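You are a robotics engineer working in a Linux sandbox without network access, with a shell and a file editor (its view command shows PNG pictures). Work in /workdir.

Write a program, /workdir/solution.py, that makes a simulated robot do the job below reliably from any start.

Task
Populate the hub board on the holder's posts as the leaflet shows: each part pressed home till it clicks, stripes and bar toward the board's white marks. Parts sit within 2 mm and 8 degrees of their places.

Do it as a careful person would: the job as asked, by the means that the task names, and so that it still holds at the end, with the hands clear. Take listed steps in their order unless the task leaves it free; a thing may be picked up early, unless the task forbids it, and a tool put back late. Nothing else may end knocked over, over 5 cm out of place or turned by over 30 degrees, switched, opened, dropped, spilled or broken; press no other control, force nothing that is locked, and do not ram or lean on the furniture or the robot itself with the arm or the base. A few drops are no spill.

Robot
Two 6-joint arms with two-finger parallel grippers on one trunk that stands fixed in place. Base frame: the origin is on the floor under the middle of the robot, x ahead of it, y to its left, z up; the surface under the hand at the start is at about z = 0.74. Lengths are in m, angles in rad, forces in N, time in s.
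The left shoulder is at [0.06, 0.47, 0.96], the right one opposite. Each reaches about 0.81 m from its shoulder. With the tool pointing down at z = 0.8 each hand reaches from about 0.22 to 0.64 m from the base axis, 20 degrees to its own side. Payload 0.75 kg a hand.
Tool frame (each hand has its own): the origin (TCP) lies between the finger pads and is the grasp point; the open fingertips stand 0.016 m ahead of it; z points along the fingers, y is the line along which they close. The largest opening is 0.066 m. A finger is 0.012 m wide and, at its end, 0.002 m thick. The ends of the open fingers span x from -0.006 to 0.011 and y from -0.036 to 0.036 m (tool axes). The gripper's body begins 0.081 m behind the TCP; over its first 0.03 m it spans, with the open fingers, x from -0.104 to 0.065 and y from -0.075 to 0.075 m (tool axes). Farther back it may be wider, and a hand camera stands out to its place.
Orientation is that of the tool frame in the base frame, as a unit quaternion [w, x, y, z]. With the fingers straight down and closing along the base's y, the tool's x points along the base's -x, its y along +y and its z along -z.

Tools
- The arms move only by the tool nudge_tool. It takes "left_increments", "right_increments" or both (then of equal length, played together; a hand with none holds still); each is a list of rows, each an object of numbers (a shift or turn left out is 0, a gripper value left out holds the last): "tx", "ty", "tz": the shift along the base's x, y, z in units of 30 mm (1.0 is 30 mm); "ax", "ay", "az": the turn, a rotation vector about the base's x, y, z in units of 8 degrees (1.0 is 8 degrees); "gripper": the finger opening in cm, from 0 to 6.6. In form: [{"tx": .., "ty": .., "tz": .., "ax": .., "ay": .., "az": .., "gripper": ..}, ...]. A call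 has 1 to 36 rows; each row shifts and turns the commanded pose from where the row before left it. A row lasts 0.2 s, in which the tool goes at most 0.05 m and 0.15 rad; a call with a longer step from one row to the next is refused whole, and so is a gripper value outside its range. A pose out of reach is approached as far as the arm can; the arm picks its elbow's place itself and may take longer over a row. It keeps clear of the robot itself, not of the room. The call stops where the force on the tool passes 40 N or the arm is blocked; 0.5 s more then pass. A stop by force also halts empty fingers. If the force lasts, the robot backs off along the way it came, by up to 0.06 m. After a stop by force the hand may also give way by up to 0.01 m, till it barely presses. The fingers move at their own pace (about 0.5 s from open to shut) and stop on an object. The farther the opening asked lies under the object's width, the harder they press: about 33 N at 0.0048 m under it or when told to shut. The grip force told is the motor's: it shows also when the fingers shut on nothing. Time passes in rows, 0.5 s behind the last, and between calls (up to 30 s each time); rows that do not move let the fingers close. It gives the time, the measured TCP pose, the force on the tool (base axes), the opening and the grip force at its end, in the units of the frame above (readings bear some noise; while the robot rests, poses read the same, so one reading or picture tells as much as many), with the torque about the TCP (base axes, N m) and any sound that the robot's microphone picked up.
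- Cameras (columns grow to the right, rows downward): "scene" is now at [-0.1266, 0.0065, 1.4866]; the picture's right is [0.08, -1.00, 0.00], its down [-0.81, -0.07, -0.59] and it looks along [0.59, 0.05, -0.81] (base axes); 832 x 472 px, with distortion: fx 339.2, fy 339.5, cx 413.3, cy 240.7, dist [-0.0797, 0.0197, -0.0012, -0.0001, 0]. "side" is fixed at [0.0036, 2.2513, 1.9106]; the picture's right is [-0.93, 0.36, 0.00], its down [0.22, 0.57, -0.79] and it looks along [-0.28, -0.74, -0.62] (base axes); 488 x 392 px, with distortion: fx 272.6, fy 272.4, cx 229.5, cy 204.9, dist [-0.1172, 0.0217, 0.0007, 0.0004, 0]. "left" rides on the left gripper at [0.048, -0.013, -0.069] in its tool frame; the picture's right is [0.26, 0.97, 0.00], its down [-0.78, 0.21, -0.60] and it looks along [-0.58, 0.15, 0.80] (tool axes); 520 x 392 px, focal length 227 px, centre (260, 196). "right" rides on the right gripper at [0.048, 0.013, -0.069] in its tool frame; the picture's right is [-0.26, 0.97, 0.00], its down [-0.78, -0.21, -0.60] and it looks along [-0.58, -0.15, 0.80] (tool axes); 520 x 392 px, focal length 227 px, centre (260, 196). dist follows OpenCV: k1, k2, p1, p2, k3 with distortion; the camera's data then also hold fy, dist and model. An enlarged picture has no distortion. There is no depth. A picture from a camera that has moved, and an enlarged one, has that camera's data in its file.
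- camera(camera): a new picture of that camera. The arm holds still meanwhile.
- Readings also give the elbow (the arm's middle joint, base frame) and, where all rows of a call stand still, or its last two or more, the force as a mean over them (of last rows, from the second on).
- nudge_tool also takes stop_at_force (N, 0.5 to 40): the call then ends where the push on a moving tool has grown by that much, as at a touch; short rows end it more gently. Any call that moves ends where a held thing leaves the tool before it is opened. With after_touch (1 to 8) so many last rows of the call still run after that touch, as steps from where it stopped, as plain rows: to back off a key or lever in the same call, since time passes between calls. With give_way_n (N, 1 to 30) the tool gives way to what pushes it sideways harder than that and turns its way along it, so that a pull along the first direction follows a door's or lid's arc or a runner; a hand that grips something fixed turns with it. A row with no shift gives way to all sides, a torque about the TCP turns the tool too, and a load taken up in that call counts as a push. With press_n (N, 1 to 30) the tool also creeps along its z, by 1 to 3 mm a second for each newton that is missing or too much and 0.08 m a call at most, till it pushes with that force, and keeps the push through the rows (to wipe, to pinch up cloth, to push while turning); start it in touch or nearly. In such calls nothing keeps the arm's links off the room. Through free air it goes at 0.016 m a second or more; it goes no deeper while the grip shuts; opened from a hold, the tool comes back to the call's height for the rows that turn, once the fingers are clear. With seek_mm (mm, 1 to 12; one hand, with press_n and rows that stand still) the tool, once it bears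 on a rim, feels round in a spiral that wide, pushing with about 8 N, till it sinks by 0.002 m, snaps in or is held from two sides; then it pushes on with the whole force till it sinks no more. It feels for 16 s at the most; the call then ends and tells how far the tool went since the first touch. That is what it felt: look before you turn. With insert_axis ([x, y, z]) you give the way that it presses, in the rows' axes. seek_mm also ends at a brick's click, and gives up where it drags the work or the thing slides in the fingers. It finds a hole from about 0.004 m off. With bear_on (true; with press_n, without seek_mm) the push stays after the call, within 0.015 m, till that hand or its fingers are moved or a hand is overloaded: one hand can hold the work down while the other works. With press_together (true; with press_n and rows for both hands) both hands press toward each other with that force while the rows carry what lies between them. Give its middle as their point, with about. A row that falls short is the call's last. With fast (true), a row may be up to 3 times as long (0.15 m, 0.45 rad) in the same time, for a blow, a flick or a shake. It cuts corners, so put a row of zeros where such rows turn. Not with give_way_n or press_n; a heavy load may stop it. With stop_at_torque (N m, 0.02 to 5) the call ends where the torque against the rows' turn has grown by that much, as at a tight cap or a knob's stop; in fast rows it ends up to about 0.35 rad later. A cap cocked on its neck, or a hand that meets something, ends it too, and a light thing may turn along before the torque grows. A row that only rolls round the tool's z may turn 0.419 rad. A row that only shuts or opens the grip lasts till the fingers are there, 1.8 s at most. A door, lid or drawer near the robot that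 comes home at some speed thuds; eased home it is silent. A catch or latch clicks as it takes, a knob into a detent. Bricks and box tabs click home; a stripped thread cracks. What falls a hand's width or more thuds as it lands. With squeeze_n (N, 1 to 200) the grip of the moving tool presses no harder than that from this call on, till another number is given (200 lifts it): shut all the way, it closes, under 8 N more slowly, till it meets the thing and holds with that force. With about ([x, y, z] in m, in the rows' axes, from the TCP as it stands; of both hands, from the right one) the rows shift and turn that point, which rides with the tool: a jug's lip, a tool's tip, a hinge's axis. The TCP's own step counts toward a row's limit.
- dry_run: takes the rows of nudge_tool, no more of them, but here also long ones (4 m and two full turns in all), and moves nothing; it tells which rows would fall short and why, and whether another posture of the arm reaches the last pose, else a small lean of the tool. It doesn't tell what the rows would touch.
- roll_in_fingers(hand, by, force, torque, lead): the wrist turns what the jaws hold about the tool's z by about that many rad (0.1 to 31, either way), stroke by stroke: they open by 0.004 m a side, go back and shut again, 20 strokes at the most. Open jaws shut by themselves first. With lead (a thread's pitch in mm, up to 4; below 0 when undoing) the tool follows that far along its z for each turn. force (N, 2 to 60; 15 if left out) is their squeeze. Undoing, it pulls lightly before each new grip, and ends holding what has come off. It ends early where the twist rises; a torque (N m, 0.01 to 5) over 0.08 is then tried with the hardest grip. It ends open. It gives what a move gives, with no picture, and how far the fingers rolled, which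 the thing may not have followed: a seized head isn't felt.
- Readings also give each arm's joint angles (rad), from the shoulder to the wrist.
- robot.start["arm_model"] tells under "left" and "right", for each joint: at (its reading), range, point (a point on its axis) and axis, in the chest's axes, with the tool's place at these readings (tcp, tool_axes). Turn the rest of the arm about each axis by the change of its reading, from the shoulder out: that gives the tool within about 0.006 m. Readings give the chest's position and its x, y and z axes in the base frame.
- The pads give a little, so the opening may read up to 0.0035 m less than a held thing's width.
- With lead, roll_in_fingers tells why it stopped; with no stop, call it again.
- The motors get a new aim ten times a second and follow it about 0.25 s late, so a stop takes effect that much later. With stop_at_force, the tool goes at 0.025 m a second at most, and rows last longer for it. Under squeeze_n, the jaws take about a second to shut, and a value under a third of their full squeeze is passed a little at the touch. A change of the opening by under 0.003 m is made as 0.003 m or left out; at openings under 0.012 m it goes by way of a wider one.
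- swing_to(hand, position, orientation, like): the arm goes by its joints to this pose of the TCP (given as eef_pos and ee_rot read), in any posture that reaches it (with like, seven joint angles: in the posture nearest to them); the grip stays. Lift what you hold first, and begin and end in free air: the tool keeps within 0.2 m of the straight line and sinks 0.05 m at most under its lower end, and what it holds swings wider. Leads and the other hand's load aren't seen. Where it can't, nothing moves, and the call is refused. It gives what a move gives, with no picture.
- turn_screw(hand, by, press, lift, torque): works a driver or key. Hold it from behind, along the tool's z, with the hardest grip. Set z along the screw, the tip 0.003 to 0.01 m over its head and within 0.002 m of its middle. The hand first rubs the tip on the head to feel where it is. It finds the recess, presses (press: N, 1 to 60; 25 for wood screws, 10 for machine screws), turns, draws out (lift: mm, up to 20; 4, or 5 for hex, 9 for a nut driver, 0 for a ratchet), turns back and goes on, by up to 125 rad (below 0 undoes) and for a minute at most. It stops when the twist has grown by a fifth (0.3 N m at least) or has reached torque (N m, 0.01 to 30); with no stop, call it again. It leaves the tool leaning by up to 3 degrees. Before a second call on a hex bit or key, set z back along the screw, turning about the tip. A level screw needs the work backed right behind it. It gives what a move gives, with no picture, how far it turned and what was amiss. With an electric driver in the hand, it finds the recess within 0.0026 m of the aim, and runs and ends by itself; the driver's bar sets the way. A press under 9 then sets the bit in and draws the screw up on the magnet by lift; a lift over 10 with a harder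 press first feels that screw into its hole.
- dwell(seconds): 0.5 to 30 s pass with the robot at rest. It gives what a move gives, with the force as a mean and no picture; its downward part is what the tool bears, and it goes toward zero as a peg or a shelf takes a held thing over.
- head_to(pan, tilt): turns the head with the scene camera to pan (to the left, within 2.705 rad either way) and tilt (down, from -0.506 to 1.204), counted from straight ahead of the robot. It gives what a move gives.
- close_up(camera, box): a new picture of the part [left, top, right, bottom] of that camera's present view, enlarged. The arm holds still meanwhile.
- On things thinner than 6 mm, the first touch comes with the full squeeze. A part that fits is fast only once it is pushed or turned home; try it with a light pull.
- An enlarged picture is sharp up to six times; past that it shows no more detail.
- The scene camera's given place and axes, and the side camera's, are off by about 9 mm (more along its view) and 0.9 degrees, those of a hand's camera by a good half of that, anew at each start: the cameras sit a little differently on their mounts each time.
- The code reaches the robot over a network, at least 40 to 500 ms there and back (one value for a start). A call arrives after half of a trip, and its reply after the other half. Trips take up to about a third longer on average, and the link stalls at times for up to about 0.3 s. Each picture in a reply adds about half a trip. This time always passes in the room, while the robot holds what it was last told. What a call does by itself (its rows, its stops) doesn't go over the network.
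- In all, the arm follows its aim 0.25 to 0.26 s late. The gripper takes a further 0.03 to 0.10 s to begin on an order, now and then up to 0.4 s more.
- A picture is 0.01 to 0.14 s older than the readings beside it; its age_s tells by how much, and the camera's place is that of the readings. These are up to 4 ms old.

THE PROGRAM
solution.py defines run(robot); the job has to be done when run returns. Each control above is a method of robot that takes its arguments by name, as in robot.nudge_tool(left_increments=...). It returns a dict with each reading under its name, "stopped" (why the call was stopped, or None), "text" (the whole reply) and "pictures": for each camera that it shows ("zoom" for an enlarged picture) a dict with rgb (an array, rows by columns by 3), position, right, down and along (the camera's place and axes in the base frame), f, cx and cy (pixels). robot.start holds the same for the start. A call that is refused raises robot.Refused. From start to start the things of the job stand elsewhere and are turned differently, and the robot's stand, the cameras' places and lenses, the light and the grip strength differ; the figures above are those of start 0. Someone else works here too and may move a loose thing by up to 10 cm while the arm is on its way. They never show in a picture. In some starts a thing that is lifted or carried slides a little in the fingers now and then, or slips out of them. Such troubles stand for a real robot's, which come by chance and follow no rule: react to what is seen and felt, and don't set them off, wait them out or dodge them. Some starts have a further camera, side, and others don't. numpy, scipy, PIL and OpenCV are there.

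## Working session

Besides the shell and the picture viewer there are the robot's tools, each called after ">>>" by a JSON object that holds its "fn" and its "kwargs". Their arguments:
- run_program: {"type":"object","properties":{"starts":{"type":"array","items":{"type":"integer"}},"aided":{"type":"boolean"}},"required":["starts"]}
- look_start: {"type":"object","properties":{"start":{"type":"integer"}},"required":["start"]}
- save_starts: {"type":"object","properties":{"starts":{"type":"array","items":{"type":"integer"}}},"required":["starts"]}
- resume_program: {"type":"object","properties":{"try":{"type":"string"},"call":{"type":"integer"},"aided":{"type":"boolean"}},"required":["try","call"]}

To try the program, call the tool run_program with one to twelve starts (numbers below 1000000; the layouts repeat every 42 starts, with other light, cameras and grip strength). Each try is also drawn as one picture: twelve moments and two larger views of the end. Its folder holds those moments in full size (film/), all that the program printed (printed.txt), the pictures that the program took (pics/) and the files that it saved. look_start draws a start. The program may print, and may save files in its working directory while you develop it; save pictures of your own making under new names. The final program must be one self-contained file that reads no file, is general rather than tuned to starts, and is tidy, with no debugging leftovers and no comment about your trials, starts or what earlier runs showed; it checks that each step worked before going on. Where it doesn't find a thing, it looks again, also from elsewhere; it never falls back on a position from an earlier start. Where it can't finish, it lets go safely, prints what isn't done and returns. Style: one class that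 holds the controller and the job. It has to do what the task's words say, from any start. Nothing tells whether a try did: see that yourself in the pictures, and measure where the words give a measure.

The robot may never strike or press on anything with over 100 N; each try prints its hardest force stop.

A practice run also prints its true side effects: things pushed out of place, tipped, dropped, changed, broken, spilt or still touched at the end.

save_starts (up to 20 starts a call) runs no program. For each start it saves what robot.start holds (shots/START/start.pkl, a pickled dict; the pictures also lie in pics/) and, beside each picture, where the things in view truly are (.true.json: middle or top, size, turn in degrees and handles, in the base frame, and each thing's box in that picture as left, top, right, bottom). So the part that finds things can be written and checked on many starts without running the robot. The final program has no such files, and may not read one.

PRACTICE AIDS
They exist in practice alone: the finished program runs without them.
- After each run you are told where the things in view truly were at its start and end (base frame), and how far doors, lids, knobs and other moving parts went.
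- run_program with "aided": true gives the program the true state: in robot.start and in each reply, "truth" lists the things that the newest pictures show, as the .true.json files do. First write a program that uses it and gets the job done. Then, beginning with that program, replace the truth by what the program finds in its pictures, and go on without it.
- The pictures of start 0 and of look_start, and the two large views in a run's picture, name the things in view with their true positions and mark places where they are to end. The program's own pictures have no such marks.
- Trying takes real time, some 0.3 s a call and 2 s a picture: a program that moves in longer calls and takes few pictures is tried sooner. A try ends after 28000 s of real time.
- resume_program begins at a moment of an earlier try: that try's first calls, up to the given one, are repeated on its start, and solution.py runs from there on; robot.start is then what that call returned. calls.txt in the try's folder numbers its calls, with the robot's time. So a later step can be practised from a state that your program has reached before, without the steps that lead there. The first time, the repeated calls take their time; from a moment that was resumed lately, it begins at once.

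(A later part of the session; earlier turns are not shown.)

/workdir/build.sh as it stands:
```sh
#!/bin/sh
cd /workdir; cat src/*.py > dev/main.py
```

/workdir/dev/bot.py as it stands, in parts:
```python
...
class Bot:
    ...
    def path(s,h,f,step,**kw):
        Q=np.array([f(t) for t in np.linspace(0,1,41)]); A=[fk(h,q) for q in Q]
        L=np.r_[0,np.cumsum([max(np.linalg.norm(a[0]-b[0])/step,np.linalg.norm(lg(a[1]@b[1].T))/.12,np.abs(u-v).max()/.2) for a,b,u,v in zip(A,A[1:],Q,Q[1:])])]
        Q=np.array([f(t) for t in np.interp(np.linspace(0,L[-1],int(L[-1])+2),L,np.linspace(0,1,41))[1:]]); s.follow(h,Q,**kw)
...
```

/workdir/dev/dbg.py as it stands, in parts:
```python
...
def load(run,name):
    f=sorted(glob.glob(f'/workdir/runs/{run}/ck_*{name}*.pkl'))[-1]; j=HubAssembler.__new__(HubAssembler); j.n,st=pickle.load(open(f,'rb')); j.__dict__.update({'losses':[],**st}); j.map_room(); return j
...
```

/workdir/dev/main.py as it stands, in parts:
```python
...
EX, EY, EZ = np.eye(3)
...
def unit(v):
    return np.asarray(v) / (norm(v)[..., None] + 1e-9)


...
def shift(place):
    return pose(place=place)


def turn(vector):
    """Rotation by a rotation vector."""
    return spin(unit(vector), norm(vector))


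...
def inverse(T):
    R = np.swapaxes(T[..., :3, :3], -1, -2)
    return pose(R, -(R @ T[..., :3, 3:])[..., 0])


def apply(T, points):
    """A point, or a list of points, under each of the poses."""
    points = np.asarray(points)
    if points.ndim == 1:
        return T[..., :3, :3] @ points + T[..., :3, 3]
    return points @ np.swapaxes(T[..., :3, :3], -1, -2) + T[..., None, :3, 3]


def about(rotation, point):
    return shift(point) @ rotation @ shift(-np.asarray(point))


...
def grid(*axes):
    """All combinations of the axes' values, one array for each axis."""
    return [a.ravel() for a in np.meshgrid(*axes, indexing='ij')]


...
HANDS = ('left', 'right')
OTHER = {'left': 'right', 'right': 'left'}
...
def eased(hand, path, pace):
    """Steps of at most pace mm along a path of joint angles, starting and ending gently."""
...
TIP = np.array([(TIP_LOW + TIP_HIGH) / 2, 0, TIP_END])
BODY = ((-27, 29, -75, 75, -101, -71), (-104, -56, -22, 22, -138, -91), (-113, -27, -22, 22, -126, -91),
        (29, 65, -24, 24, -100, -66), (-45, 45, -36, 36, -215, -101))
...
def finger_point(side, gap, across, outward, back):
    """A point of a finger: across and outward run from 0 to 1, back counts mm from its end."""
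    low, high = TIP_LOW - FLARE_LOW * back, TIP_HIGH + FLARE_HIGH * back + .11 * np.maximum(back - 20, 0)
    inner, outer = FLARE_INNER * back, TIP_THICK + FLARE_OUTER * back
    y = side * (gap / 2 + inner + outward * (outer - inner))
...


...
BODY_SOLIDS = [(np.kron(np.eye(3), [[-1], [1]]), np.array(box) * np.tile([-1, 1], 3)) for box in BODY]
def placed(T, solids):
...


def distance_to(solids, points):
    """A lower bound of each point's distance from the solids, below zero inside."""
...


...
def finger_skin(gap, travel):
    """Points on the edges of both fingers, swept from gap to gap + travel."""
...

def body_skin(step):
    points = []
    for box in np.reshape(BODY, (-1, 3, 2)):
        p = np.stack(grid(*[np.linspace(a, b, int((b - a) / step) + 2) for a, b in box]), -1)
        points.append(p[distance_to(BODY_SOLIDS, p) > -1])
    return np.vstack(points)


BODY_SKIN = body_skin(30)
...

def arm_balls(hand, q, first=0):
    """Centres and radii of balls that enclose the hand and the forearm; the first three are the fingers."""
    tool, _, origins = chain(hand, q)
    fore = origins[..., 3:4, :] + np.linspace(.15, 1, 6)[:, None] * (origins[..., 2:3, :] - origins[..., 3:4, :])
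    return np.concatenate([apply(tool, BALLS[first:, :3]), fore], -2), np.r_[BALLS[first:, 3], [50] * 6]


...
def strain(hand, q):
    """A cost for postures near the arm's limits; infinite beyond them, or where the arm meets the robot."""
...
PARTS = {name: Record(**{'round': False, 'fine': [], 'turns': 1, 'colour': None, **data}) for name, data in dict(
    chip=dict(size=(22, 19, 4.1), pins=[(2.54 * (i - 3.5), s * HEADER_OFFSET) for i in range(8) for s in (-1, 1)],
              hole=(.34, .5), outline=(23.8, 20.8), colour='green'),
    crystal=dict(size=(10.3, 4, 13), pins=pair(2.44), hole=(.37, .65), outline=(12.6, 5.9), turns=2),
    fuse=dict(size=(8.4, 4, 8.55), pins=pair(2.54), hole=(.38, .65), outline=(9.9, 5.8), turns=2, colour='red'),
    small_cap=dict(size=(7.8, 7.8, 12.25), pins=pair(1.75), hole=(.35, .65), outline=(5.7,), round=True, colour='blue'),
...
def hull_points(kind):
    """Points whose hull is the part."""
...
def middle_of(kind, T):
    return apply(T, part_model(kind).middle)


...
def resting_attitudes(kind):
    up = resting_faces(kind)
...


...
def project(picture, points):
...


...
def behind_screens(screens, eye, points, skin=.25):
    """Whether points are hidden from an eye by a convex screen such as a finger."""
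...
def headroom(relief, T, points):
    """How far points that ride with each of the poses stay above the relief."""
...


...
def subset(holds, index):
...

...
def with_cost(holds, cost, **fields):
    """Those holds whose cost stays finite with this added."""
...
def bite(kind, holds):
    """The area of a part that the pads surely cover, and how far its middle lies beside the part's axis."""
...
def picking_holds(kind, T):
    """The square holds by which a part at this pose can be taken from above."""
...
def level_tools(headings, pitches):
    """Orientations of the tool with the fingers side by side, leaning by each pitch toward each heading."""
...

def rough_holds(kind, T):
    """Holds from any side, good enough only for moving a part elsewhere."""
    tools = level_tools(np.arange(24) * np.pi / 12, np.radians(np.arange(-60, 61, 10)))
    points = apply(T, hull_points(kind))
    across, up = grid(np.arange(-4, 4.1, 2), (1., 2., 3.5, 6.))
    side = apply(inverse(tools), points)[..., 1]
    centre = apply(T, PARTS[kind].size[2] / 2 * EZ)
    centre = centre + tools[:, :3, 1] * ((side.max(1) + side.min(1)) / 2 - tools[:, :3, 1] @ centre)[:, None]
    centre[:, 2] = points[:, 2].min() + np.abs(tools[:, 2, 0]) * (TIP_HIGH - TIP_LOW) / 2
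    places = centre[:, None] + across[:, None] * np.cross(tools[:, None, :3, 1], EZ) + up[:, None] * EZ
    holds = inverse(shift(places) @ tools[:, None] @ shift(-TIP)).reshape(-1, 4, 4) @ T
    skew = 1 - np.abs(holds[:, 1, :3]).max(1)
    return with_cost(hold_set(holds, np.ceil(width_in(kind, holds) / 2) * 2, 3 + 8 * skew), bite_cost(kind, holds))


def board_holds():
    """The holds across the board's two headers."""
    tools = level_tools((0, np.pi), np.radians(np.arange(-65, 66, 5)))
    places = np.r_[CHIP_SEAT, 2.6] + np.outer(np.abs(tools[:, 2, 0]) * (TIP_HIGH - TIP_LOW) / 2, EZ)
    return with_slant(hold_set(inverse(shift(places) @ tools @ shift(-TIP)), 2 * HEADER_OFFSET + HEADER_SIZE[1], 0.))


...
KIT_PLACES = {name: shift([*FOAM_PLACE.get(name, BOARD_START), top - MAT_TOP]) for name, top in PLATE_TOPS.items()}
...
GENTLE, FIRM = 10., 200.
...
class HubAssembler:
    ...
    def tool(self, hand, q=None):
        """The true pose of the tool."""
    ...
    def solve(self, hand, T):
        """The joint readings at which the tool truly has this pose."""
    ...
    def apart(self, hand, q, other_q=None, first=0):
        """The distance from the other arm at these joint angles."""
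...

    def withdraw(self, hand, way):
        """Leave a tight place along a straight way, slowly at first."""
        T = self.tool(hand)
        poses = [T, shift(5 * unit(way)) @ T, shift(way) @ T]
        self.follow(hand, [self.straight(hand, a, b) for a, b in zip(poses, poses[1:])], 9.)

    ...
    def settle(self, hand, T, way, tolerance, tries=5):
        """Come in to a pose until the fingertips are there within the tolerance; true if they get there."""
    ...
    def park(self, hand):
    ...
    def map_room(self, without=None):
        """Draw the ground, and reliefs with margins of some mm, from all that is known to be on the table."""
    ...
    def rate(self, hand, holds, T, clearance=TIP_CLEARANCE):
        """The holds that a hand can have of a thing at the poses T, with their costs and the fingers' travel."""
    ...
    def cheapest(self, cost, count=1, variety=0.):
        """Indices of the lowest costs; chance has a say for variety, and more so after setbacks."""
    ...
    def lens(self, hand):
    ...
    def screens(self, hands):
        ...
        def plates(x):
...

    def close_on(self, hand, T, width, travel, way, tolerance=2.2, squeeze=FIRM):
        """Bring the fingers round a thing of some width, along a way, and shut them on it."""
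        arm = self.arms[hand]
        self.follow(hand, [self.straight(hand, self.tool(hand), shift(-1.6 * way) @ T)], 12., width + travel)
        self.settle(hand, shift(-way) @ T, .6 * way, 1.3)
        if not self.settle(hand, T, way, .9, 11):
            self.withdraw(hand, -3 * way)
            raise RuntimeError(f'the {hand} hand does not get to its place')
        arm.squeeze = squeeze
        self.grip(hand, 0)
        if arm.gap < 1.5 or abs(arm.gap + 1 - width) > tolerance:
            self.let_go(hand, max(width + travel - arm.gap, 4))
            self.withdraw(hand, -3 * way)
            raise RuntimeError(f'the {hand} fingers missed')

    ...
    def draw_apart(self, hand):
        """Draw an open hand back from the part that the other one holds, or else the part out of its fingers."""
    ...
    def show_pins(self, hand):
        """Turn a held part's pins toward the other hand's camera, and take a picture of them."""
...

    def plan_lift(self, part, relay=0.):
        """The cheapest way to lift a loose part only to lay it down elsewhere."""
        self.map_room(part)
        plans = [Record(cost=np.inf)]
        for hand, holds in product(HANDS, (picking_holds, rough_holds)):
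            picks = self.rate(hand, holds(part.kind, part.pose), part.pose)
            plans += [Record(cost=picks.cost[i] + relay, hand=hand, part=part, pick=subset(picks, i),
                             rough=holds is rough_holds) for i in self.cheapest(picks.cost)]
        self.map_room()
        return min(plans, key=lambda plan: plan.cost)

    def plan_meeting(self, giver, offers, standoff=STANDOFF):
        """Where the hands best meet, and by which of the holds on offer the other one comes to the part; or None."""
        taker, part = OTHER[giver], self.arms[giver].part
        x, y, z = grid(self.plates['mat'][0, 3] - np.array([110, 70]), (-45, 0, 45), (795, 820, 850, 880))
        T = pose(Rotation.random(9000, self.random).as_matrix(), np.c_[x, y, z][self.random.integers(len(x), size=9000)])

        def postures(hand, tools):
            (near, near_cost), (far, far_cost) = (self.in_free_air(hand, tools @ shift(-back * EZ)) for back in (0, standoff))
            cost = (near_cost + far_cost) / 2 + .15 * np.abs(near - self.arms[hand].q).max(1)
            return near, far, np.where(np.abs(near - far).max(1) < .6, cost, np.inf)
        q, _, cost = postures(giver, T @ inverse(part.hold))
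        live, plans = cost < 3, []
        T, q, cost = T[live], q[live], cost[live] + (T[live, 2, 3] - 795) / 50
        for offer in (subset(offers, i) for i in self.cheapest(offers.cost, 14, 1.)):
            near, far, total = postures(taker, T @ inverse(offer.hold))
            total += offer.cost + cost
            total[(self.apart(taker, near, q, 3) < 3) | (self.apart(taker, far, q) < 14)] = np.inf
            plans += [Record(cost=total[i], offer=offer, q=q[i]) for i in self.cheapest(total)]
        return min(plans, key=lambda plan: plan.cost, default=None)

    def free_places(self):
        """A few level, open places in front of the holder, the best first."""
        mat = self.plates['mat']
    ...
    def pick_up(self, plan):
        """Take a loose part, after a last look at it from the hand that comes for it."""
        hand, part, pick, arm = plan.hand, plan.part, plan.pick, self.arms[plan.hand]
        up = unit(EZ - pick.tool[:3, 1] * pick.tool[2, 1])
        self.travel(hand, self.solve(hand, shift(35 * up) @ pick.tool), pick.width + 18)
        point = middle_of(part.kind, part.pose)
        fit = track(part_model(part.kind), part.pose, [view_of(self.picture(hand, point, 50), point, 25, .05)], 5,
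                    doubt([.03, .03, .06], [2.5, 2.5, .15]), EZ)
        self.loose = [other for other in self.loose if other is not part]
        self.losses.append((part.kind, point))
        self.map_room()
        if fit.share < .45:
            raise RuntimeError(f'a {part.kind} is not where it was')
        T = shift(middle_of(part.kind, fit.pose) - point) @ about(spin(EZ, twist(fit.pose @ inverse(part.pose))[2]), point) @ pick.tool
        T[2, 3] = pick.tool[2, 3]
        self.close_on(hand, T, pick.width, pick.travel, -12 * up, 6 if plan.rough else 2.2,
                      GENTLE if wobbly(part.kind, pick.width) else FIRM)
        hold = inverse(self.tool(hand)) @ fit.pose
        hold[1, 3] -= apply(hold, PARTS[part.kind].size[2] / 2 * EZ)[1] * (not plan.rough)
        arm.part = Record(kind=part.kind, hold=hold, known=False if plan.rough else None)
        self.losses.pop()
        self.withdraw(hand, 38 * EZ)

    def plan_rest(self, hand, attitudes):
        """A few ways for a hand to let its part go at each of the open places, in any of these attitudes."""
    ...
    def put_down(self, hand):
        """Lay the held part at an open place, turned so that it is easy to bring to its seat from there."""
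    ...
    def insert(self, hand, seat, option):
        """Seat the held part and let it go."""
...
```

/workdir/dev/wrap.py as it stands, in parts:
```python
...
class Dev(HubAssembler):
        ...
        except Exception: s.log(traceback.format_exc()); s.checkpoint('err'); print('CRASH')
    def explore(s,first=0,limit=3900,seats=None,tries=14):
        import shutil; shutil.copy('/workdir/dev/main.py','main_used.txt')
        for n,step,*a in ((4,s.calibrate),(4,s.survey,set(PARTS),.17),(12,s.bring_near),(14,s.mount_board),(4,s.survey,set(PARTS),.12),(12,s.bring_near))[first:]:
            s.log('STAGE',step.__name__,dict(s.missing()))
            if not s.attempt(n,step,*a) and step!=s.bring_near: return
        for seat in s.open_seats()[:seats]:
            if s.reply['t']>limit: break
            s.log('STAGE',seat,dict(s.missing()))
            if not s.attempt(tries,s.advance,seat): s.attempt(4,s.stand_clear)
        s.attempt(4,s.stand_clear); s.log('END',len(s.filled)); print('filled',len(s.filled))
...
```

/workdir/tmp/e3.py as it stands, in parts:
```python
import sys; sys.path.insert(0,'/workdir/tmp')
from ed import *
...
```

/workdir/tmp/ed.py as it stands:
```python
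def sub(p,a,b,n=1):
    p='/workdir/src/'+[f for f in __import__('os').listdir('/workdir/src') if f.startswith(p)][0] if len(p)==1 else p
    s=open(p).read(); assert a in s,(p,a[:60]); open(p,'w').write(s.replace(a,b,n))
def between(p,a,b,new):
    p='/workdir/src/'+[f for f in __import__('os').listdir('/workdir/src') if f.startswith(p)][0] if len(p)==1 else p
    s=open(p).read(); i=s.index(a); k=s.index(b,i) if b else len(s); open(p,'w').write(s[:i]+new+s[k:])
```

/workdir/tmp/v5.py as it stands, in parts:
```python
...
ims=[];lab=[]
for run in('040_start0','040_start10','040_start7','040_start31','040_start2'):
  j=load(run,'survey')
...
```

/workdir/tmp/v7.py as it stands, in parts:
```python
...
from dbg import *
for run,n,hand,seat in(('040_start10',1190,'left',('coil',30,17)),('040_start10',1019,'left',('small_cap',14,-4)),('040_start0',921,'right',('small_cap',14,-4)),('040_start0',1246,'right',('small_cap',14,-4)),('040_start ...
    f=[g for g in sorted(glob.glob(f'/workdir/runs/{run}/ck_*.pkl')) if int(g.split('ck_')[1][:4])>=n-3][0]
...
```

```bash
cd /workdir && cat > tmp/e4.py <<'E'
import sys; sys.path.insert(0,'/workdir/tmp')
from ed import *
between('d',"def rough_holds(","def board_holds(","")
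between('g',"    def plan_lift(","    def plan_meeting(",'''    def plan_lift(self, part, relay=0.):
        """The cheapest way to lift a loose part only to lay it down elsewhere."""
        self.map_room(part)
        plans = [Record(cost=np.inf)]
        for rough, hand in product((False, True), HANDS):
            if not rough or min(plan.cost for plan in plans) > relay + 7:
                picks = self.rough_picks(hand, part) if rough else self.rate(hand, picking_holds(part.kind, part.pose), part.pose)
                plans += [Record(cost=picks.cost[i] + relay, hand=hand, part=part, pick=subset(picks, i), rough=rough)
                          for i in self.cheapest(picks.cost)]
        self.map_room()
        return min(plans, key=lambda plan: plan.cost)

    def rough_picks(self, hand, part):
        """Grips from any side on a part that is hard to get at, found by varying the best ones again and again."""
        points, centre = hull_points(part.kind), apply(part.pose, PARTS[part.kind].size[2] / 2 * EZ)
        tools = shift(centre) @ level_tools(np.arange(24) * np.pi / 12, np.arange(-1, 1.1, .2)) @ shift(-TIP)
        for spread in (1., 1., .7, .5, .3):
            steps = self.random.normal(0, spread, (2000, 6))
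            tools = self.random.choice(tools, len(steps)) @ about(shift(2.5 * steps[:, :3]) @ turn(.1 * steps[:, 3:]), TIP)
            across = apply(inverse(tools) @ part.pose, points)[..., 1]
            tools, width = tools @ shift(np.outer((across.max(1) + across.min(1)) / 2, EY)), np.ceil(np.ptp(across, axis=1))
            holds, room = inverse(tools) @ part.pose, headroom(self.reliefs[3], tools, BODY_SKIN) / 3
            for w in np.unique(width):
                room[width == w] = np.minimum(room[width == w], headroom(self.reliefs[0], tools[width == w], finger_skin(w - 1, 7.)))
            skew = 1 - np.abs(holds[:, 1, :3]).max(1)
            cost = (3 + strain(hand, self.solve(hand, tools)) + 12 * skew + 12 * tools[:, 2, 1] ** 2
                    + 30 / (bite(part.kind, holds)[0] + .1) + 3 * np.maximum(2 - room, 0))
            best = np.argsort(cost)[:50]
            picks = Record(tool=tools[best], hold=holds[best], width=width[best], cost=cost[best], travel=np.full(50, 6.))
            tools = picks.tool
        return with_cost(picks, np.where(room[best] > -2, 0, np.inf))

''')
sub('f','''way, tolerance=2.2, squeeze=FIRM):
        """Bring the fingers round a thing of some width, along a way, and shut them on it."""''','''way, rough=False, squeeze=FIRM):
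        """Bring the fingers round a thing of some width, along a way, and shut them on it."""''')
sub('f',"        if not self.settle(hand, T, way, .9, 11):\n","        if not (self.settle(hand, T, way, .9, 5 if rough else 11) or rough):\n")
sub('f',"abs(arm.gap + 1 - width) > tolerance:","abs(arm.gap + 1 - width) > 2.2 and not rough:")
sub('g',"-12 * up, 6 if plan.rough else 2.2,","-12 * up, plan.rough,")
E
python tmp/e4.py; ./build.sh; cat > tmp/w4.py <<'E'
from w3 import *
for s in (7,10,33):
    run='040_start%d'%s; f=sorted(glob.glob(f'/workdir/runs/{run}/ck_*survey*'))[0]; j=load(run,f.split('ck_')[1][:4]+'_survey'); j.setbacks=0
    if s==33:
        j.plates['mat']=j.plates['left foam']@inverse(KIT_PLACES['left foam']); j.plates['holder']=j.plates['mat']@shift([0,30,3]); j.map_room()
    for part in j.loose:
        for k in range(3):
            t=time.time(); p=j.plan_lift(part)
            if p.cost<7: break
            if p.cost==np.inf: print(s,part.kind,'inf'); continue
            j.map_room(part); T=p.pick.tool[None]
            print(s,part.kind,middle_of(part.kind,part.pose).round(),'cost %.1f'%p.cost,p.rough,p.hand,'finger %.1f body %.1f area %.1f lean %.0f roll %.2f w %.0f  %.1fs'%(headroom(j.reliefs[0],T,finger_skin(p.pick.width-1,7.))[0],headroom(j.reliefs[3],T,body_skin(8))[0],bite(part.kind,p.pick.hold[None])[0][0],np.degrees(np.arccos(-T[0,2,2])),T[0,2,1],p.pick.width,time.time()-t),p.pick.hold[1,:3])
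E
cd tmp && python w4.py
```

```text
7 crystal [601. -38. 742.] cost 16.0 True right finger -0.6 body -6.9 area 15.7 lean 43 roll 0.00 w 19  0.8s [-0.42 -0.    0.91]
7 crystal [601. -38. 742.] cost 16.3 True right finger 0.1 body -5.9 area 7.5 lean 43 roll 0.01 w 19  0.5s [-0.42 -0.01  0.91]
7 crystal [601. -38. 742.] cost 15.9 True right finger -0.6 body -7.7 area 9.4 lean 48 roll 0.05 w 19  0.5s [-0.38 -0.05  0.92]
10 jack [686. 125. 745.] cost 8.2 True left finger 3.2 body -2.5 area 26.8 lean 39 roll -0.00 w 13  0.5s [ 0.   -0.98  0.19]
10 jack [686. 125. 745.] cost 8.3 True left finger 4.0 body -2.2 area 18.9 lean 39 roll 0.01 w 13  0.5s [-0.01 -0.98  0.19]
10 jack [686. 125. 745.] cost 8.2 True left finger 3.6 body -2.2 area 23.0 lean 39 roll 0.01 w 14  0.5s [-0.01 -0.97  0.23]
10 fuse [627.  55. 752.] cost 7.1 False left finger 0.9 body 7.5 area 4.9 lean 50 roll 0.00 w 8  0.5s [1. 0. 0.]
10 fuse [627.  55. 752.] cost 7.1 False left finger 0.9 body 7.5 area 4.9 lean 50 roll 0.00 w 8  0.5s [1. 0. 0.]
10 fuse [627.  55. 752.] cost 7.1 False left finger 0.9 body 7.5 area 4.9 lean 50 roll 0.00 w 8  0.5s [1. 0. 0.]
10 fuse [606.  29. 752.] cost 9.1 False left finger 1.2 body 4.9 area 4.1 lean 50 roll -0.00 w 8  0.5s [-1.  0.  0.]
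10 fuse [606.  29. 752.] cost 9.1 False left finger 1.2 body 4.9 area 4.1 lean 50 roll -0.00 w 8  0.5s [-1.  0.  0.]
10 fuse [606.  29. 752.] cost 9.1 False left finger 1.2 body 4.9 area 4.1 lean 50 roll -0.00 w 8  0.5s [-1.  0.  0.]
10 small_cap [601. -31. 754.] cost 9.8 True right finger 0.9 body -0.6 area 12.5 lean 52 roll 0.01 w 17  0.3s [ 0.01 -0.38  0.93]
10 small_cap [601. -31. 754.] cost 9.7 True right finger 1.1 body 2.2 area 12.7 lean 50 roll 0.00 w 17  0.3s [ 0.   -0.28  0.96]
10 small_cap [601. -31. 754.] cost 9.8 True right finger 1.1 body 3.9 area 12.3 lean 52 roll 0.00 w 17  0.3s [ 0.   -0.29  0.96]
33 fuse [483. 178. 752.] cost 7.2 True left finger 2.0 body 72.3 area 8.7 lean 1 roll -0.01 w 15  0.5s [ 0.32  0.01 -0.95]
33 fuse [483. 178. 752.] cost 7.1 True left finger 2.0 body 73.2 area 8.5 lean 0 roll -0.00 w 15  0.5s [ 0.31  0.   -0.95]
33 fuse [483. 178. 752.] cost 7.3 True left finger 1.8 body 73.1 area 10.1 lean 1 roll -0.00 w 15  0.6s [ 0.34  0.   -0.94]
33 small_cap [648. 148. 743.] cost 13.9 True left finger -0.2 body 4.0 area 9.1 lean 38 roll 0.00 w 11  0.3s [ 0.01 -0.95 -0.31]
33 small_cap [648. 148. 743.] cost 13.7 True left finger -0.3 body 4.1 area 9.9 lean 38 roll 0.00 w 11  0.3s [ 0.   -0.95 -0.31]
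33 small_cap [648. 148. 743.] cost 14.1 True left finger -0.3 body 13.9 area 8.9 lean 32 roll -0.01 w 8  0.3s [-0.01 -1.   -0.03]
33 crystal [616.  15. 752.] cost 12.3 True left finger 0.8 body 2.7 area 8.8 lean 53 roll 0.00 w 19  0.5s [-0.35 -0.   -0.94]
33 crystal [616.  15. 752.] cost 12.2 True left finger 0.4 body 1.9 area 13.6 lean 53 roll 0.00 w 19  0.6s [-0.39 -0.   -0.92]
33 crystal [616.  15. 752.] cost 12.2 True left finger 0.6 body 1.8 area 11.4 lean 53 roll 0.00 w 19  0.6s [-0.31 -0.   -0.95]
```

```bash
cd /workdir && cat > tmp/e5.py <<'E'
import sys; sys.path.insert(0,'/workdir/tmp')
from ed import *
between('a',"def body_skin(","def arm_balls(",'''def body_skin(step, sides=1):
    """Points on the gripper's body, each on at least so many sides of one of its boxes."""
    points = []
    for box in np.reshape(BODY, (-1, 3, 2)):
        p = np.stack(grid(*[np.linspace(a, b, int((b - a) / step) + 2) for a, b in box]), -1)
        points.append(p[((p[..., None] == box).sum((1, 2)) >= sides) & (distance_to(BODY_SOLIDS, p) > -1)])
    return np.vstack(points)


BODY_SKIN, BODY_EDGES = body_skin(30), body_skin(7, 2)
OUTLINE = np.vstack([body_skin(999), finger_point(*grid((-1, 1), [66], (0, 1), [1], [0])), [TIP + 22 * EZ]])


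''')
between('g',"            holds, room = inverse(tools) @ part.pose, headroom(self.reliefs[3]","    def plan_meeting(",'''            holds, room = inverse(tools) @ part.pose, np.tile(headroom(self.reliefs[3], tools, BODY_EDGES) / 2, (2, 1))
            for w in np.unique(width):
                room[0, width == w] = headroom(self.reliefs[0], tools[width == w], finger_skin(w - 1, 7.))
            skew = 1 - np.abs(holds[:, 1, :3]).max(1)
            cost = (5 + strain(hand, self.solve(hand, tools)) + 15 * skew + 12 * tools[:, 2, 1] ** 2
                    + 30 / (bite(part.kind, holds)[0] + .1) + 3 * np.maximum(2 - room, 0).sum(0))
            best = np.argsort(cost)[:50]
            picks = Record(tool=tools[best], hold=holds[best], width=width[best], cost=cost[best], travel=np.full(50, 6.))
            tools = picks.tool
        return with_cost(picks, np.where(room[:, best].min(0) > -2.5, 0, np.inf))

''')
sub('g',"for spread in (1., 1., .7, .5, .3):","for spread in (1.4, 1., 1., .7, .5, .3):")
sub('g',"> relay + 7:\n                picks","> relay + 8:\n                picks")
E
python tmp/e5.py; ./build.sh; cd tmp; python -c "
from w3 import *; print(len(BODY_EDGES),len(BODY_SKIN))"; python w4.py | awk 'NR%3!=0'
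```

```text
522 215
7 crystal [601. -38. 742.] cost 18.2 True right finger -0.3 body -6.1 area 10.8 lean 43 roll 0.02 w 19  1.1s [-0.42 -0.02  0.91]
7 crystal [601. -38. 742.] cost 17.9 True right finger 0.3 body -5.4 area 7.3 lean 43 roll 0.00 w 19  0.9s [-0.42 -0.    0.91]
10 jack [686. 125. 745.] cost 12.1 True left finger 2.9 body 4.2 area 18.8 lean 39 roll 0.05 w 16  0.8s [-0.05 -0.9   0.42]
10 jack [686. 125. 745.] cost 11.8 True left finger 2.2 body 4.8 area 17.1 lean 38 roll 0.08 w 15  1.0s [-0.08 -0.94  0.34]
10 fuse [627.  55. 752.] cost 7.1 False left finger 0.9 body 7.5 area 4.9 lean 50 roll 0.00 w 8  0.1s [1. 0. 0.]
10 fuse [627.  55. 752.] cost 7.1 False left finger 0.9 body 7.5 area 4.9 lean 50 roll 0.00 w 8  0.1s [1. 0. 0.]
10 fuse [606.  29. 752.] cost 9.1 False left finger 1.2 body 4.9 area 4.1 lean 50 roll -0.00 w 8  0.8s [-1.  0.  0.]
10 fuse [606.  29. 752.] cost 9.1 False left finger 1.2 body 4.9 area 4.1 lean 50 roll -0.00 w 8  0.9s [-1.  0.  0.]
10 small_cap [601. -31. 754.] cost 12.0 True right finger 1.3 body 4.5 area 11.5 lean 49 roll 0.00 w 17  0.6s [ 0.   -0.25  0.97]
10 small_cap [601. -31. 754.] cost 12.4 True right finger 0.9 body 6.8 area 12.6 lean 48 roll 0.00 w 17  0.6s [ 0.   -0.37  0.93]
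33 small_cap [353. 170. 754.] cost 7.2 False left finger -2.5 body 75.6 area 14.6 lean 0 roll 0.00 w 8  0.1s [ 0.11 -0.99  0.  ]
33 small_cap [353. 170. 754.] cost 7.2 False left finger -2.5 body 75.6 area 14.6 lean 0 roll 0.00 w 8  0.1s [ 0.11 -0.99  0.  ]
33 fuse [483. 178. 752.] cost 9.3 True left finger 1.7 body 73.2 area 11.0 lean 0 roll -0.00 w 15  0.8s [ 0.33  0.   -0.94]
33 fuse [483. 178. 752.] cost 9.2 True left finger 2.0 body 73.2 area 9.3 lean 0 roll 0.00 w 15  0.9s [ 0.36 -0.   -0.93]
33 small_cap [648. 148. 743.] cost 16.1 True left finger -0.1 body 11.1 area 7.7 lean 34 roll 0.00 w 10  0.7s [ 0.   -0.98 -0.21]
33 small_cap [648. 148. 743.] cost 16.0 True left finger -0.3 body 14.8 area 9.7 lean 31 roll -0.01 w 8  0.6s [-0.01 -1.   -0.04]
33 jack [666.  70. 745.] cost 8.7 True left finger 2.3 body -9.2 area 25.9 lean 47 roll -0.08 w 12  0.8s [ 0.08 -1.    0.06]
33 jack [666.  70. 745.] cost 8.8 True left finger 2.4 body -8.0 area 23.7 lean 46 roll -0.06 w 12  0.8s [ 0.06 -1.    0.04]
33 crystal [616.  15. 752.] cost 14.7 True left finger 0.8 body 4.2 area 8.2 lean 52 roll 0.00 w 19  0.8s [-0.32 -0.   -0.95]
33 crystal [616.  15. 752.] cost 14.8 True left finger 0.4 body 6.0 area 12.0 lean 51 roll -0.00 w 19  0.9s [-0.34  0.   -0.94]
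```

```bash
cd /workdir && cat > tmp/e6.py <<'E'
import sys; sys.path.insert(0,'/workdir/tmp')
from ed import *
between('a',"def body_skin(","def arm_balls(",'''def body_skin(step, boxes=BODY):
    points = []
    for box in np.reshape(boxes, (-1, 3, 2)):
        p = np.stack(grid(*[np.linspace(a, b, int((b - a) / step) + 2) for a, b in box]), -1)
        points.append(p[distance_to(BODY_SOLIDS, p) > -1])
    return np.vstack(points)


BODY_SKIN, FINE_BODY_SKIN = body_skin(30), body_skin(10, BODY[:-1])
OUTLINE = np.vstack([body_skin(999), finger_point(*grid((-1, 1), [66], (0, 1), [1], [0])), [TIP + 22 * EZ]])


''')
sub('g',"tools, BODY_EDGES)","tools, FINE_BODY_SKIN)")
sub('g',"self.random.normal(0, spread, (2000, 6))","self.random.normal(0, spread, (1600, 6))")
sub('g',"for spread in (1.4, 1., 1., .7, .5, .3):","for spread in (1.4, 1.2, 1., 1., .7, .5, .3):")
E
python tmp/e6.py; ./build.sh; cd tmp; python -c "
from w3 import *; print(len(FINE_BODY_SKIN),len(BODY_SKIN))"; python w4.py | grep True | awk 'NR%3!=0'
```

```text
772 215
7 crystal [601. -38. 742.] cost 19.5 True right finger -0.4 body 3.1 area 11.2 lean 38 roll 0.04 w 19  1.3s [-0.46 -0.04  0.88]
7 crystal [601. -38. 742.] cost 20.0 True right finger -0.6 body 3.8 area 13.8 lean 37 roll 0.04 w 19  0.9s [-0.46 -0.04  0.89]
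10 jack [686. 125. 745.] cost 11.3 True left finger 3.1 body 2.9 area 16.6 lean 38 roll 0.00 w 15  0.9s [-0.   -0.93  0.36]
10 jack [686. 125. 745.] cost 11.3 True left finger 2.4 body 2.9 area 20.4 lean 39 roll 0.06 w 16  0.9s [-0.06 -0.92  0.38]
10 small_cap [601. -31. 754.] cost 12.3 True right finger 1.0 body 7.5 area 11.8 lean 50 roll 0.00 w 17  0.7s [ 0.   -0.4   0.92]
10 small_cap [601. -31. 754.] cost 12.3 True right finger 1.0 body 6.1 area 11.6 lean 51 roll -0.01 w 17  0.7s [-0.02 -0.36  0.93]
33 fuse [483. 178. 752.] cost 9.4 True left finger 1.8 body 72.9 area 9.8 lean 0 roll 0.01 w 15  0.8s [ 0.29 -0.01 -0.96]
33 fuse [483. 178. 752.] cost 9.4 True left finger 2.0 body 72.5 area 7.9 lean 1 roll 0.00 w 15  0.8s [ 0.26 -0.   -0.97]
33 small_cap [648. 148. 743.] cost 16.2 True left finger -0.2 body 4.2 area 8.2 lean 38 roll -0.01 w 11  0.6s [-0.01 -0.95 -0.33]
33 small_cap [648. 148. 743.] cost 16.0 True left finger -0.2 body 13.0 area 8.3 lean 32 roll -0.01 w 9  0.6s [-0.01 -0.99 -0.11]
33 jack [666.  70. 745.] cost 11.3 True left finger 3.1 body 4.1 area 16.7 lean 40 roll 0.03 w 14  0.8s [-0.03 -0.96 -0.27]
33 jack [666.  70. 745.] cost 11.5 True left finger 3.7 body 2.8 area 16.4 lean 40 roll -0.02 w 13  0.8s [ 0.02 -0.99 -0.16]
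33 crystal [616.  15. 752.] cost 14.7 True left finger 0.5 body 5.0 area 11.2 lean 51 roll -0.00 w 19  0.8s [-0.39  0.   -0.92]
33 crystal [616.  15. 752.] cost 14.8 True left finger 0.7 body 4.3 area 8.4 lean 52 roll -0.00 w 19  0.8s [-0.3   0.   -0.95]
```

```bash
cd /workdir && cat solution.py; sed -i 's/def explore(s,first=0,limit=3900,seats=None,tries=14)/def explore(s,first=0,limit=4600,seats=None,tries=16)/' dev/wrap.py; df -h /workdir | tail -1; du -sh runs; python -m pyflakes dev/main.py 2>&1 | head -3
```

```text
import sys; sys.path.insert(0,'/workdir/dev')
from wrap import *
def run(robot):
    Dev(robot).explore()
/dev/vda        252G  7.7G   74G  10% /
5.8G	runs
python3.13: No module named pyflakes
```

```bash
cd /workdir && cat > tmp/w5.py <<'E'
import sys,re; sys.path.insert(0,'/workdir/dev')
from dbg import *
for run in ('040_start7','040_start10','040_start31'):
  for f in sorted(glob.glob(f'/workdir/runs/{run}/ck_*advance*')):
    st=pickle.load(open(f,'rb'))[1]
    h=[h for h in HANDS if st['arms'][h].part is not None and st['arms'][h].part.kind=='coil']
    if not h: continue
    j=load(run,f.split('ck_')[1][:4]+'_advance'); hand=h[0]; j.setbacks=0; log=[]
    def follow(hand,legs,*a,**k):
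        log.append('%s:%d legs %.0f rows'%(hand[0],len(legs),sum(len(eased(hand,np.array(l),36)) for l in legs))); j.arms[hand].q=np.array(legs[-1][-1])
    j.follow=follow; j.picture=lambda c,p,s:Record(c=c,p=p)
    t=time.time()
    try:
        P=j.show_pins(hand); T=j.tool(hand)@j.arms[hand].part.hold; L=j.lens(OTHER[hand]); eye=L.camera[:3,3]
        pins=apply(T,np.array([(3.75,0,-3),(-3.75,0,-3)]))
        print(run,j.n,hand,'part',T[:3,3].round(),'axis',T[:3,2],'px',project(L,T[:3,3]).round(),'cos %.2f'%(unit(eye-T[:3,3])@-T[:3,2]),'hidden',behind_screens(j.screens(HANDS)+placed(j.tool(hand),BODY_SOLIDS),eye,pins),'apart %.0f'%j.apart(hand,j.arms[hand].q),log,'%.1fs'%(time.time()-t))
    except RuntimeError as e: print(run,j.n,e)
    t=time.time(); j.park(OTHER[hand]); j.park(hand); print('   ',log[-2:],'%.2f'%(time.time()-t))
j.plan_rest(hand,resting_attitudes('coil'))
j.withdraw=lambda *a:print('withdraw',a); j.draw_apart('left')
j.settle=j.come_in=j.grip=lambda *a:None; j.examine=lambda *a:(None,None); t=time.time(); j.put_down(hand); print(time.time()-t)
E
python tmp/w5.py 2>&1 | cut -c1-250 | awk 'NR<=16 || /Error|Trace|File|withdraw/'
```

```text
040_start7 1282 right part [328. -45. 795.] axis [-0.26 -0.76  0.6 ] px [260. 100.] cos 0.76 hidden [False False] apart 46 ['r:3 legs 29 rows', 'l:3 legs 20 rows'] 0.8s
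    ['l:2 legs 40 rows', 'r:2 legs 41 rows'] 0.18
040_start10 1167 right part [374.   0. 795.] axis [-0.79 -0.6   0.14] px [260. 100.] cos 0.85 hidden [False False] apart 25 ['r:3 legs 14 rows', 'l:3 legs 9 rows'] 0.8s
    ['l:2 legs 26 rows', 'r:2 legs 14 rows'] 0.16
040_start10 1185 left part [374.  -0. 820.] axis [0.22 0.67 0.71] px [260. 100.] cos 0.76 hidden [False False] apart 60 ['r:1 legs 33 rows', 'l:3 legs 14 rows', 'r:2 legs 25 rows'] 0.8s
    ['r:2 legs 25 rows', 'l:2 legs 28 rows'] 0.14
040_start10 1188 left part [414. -45. 820.] axis [-0.73  0.68  0.08] px [260. 100.] cos 0.76 hidden [False False] apart 62 ['r:2 legs 37 rows', 'l:3 legs 42 rows', 'r:2 legs 21 rows'] 0.8s
    ['r:2 legs 21 rows', 'l:2 legs 33 rows'] 0.12
040_start10 1193 left part [414.  45. 820.] axis [-0.4   0.88  0.25] px [260. 100.] cos 0.85 hidden [False False] apart 63 ['r:2 legs 37 rows', 'l:3 legs 40 rows', 'r:2 legs 25 rows'] 0.8s
    ['r:2 legs 25 rows', 'l:2 legs 31 rows'] 0.13
040_start10 1198 left part [374. -45. 820.] axis [-0.27  0.89  0.37] px [260. 100.] cos 0.85 hidden [False False] apart 63 ['r:2 legs 37 rows', 'l:3 legs 43 rows', 'r:2 legs 25 rows'] 0.8s
    ['r:2 legs 25 rows', 'l:2 legs 34 rows'] 0.13
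040_start10 1203 left part [374. -45. 820.] axis [-0.41  0.84  0.35] px [260. 100.] cos 0.85 hidden [False False] apart 62 ['r:2 legs 37 rows', 'l:3 legs 44 rows', 'r:2 legs 24 rows'] 0.8s
    ['r:2 legs 24 rows', 'l:2 legs 35 rows'] 0.12
040_start10 1208 left part [414.  45. 820.] axis [-0.49  0.86 -0.13] px [260. 100.] cos 0.85 hidden [False False] apart 64 ['r:2 legs 37 rows', 'l:3 legs 35 rows', 'r:2 legs 24 rows'] 0.8s
    ['r:2 legs 24 rows', 'l:2 legs 27 rows'] 0.13
withdraw ('left', array([-1.21,  2.38, 59.94]))
withdraw ('left', array([ 0.,  0., 35.]))
```

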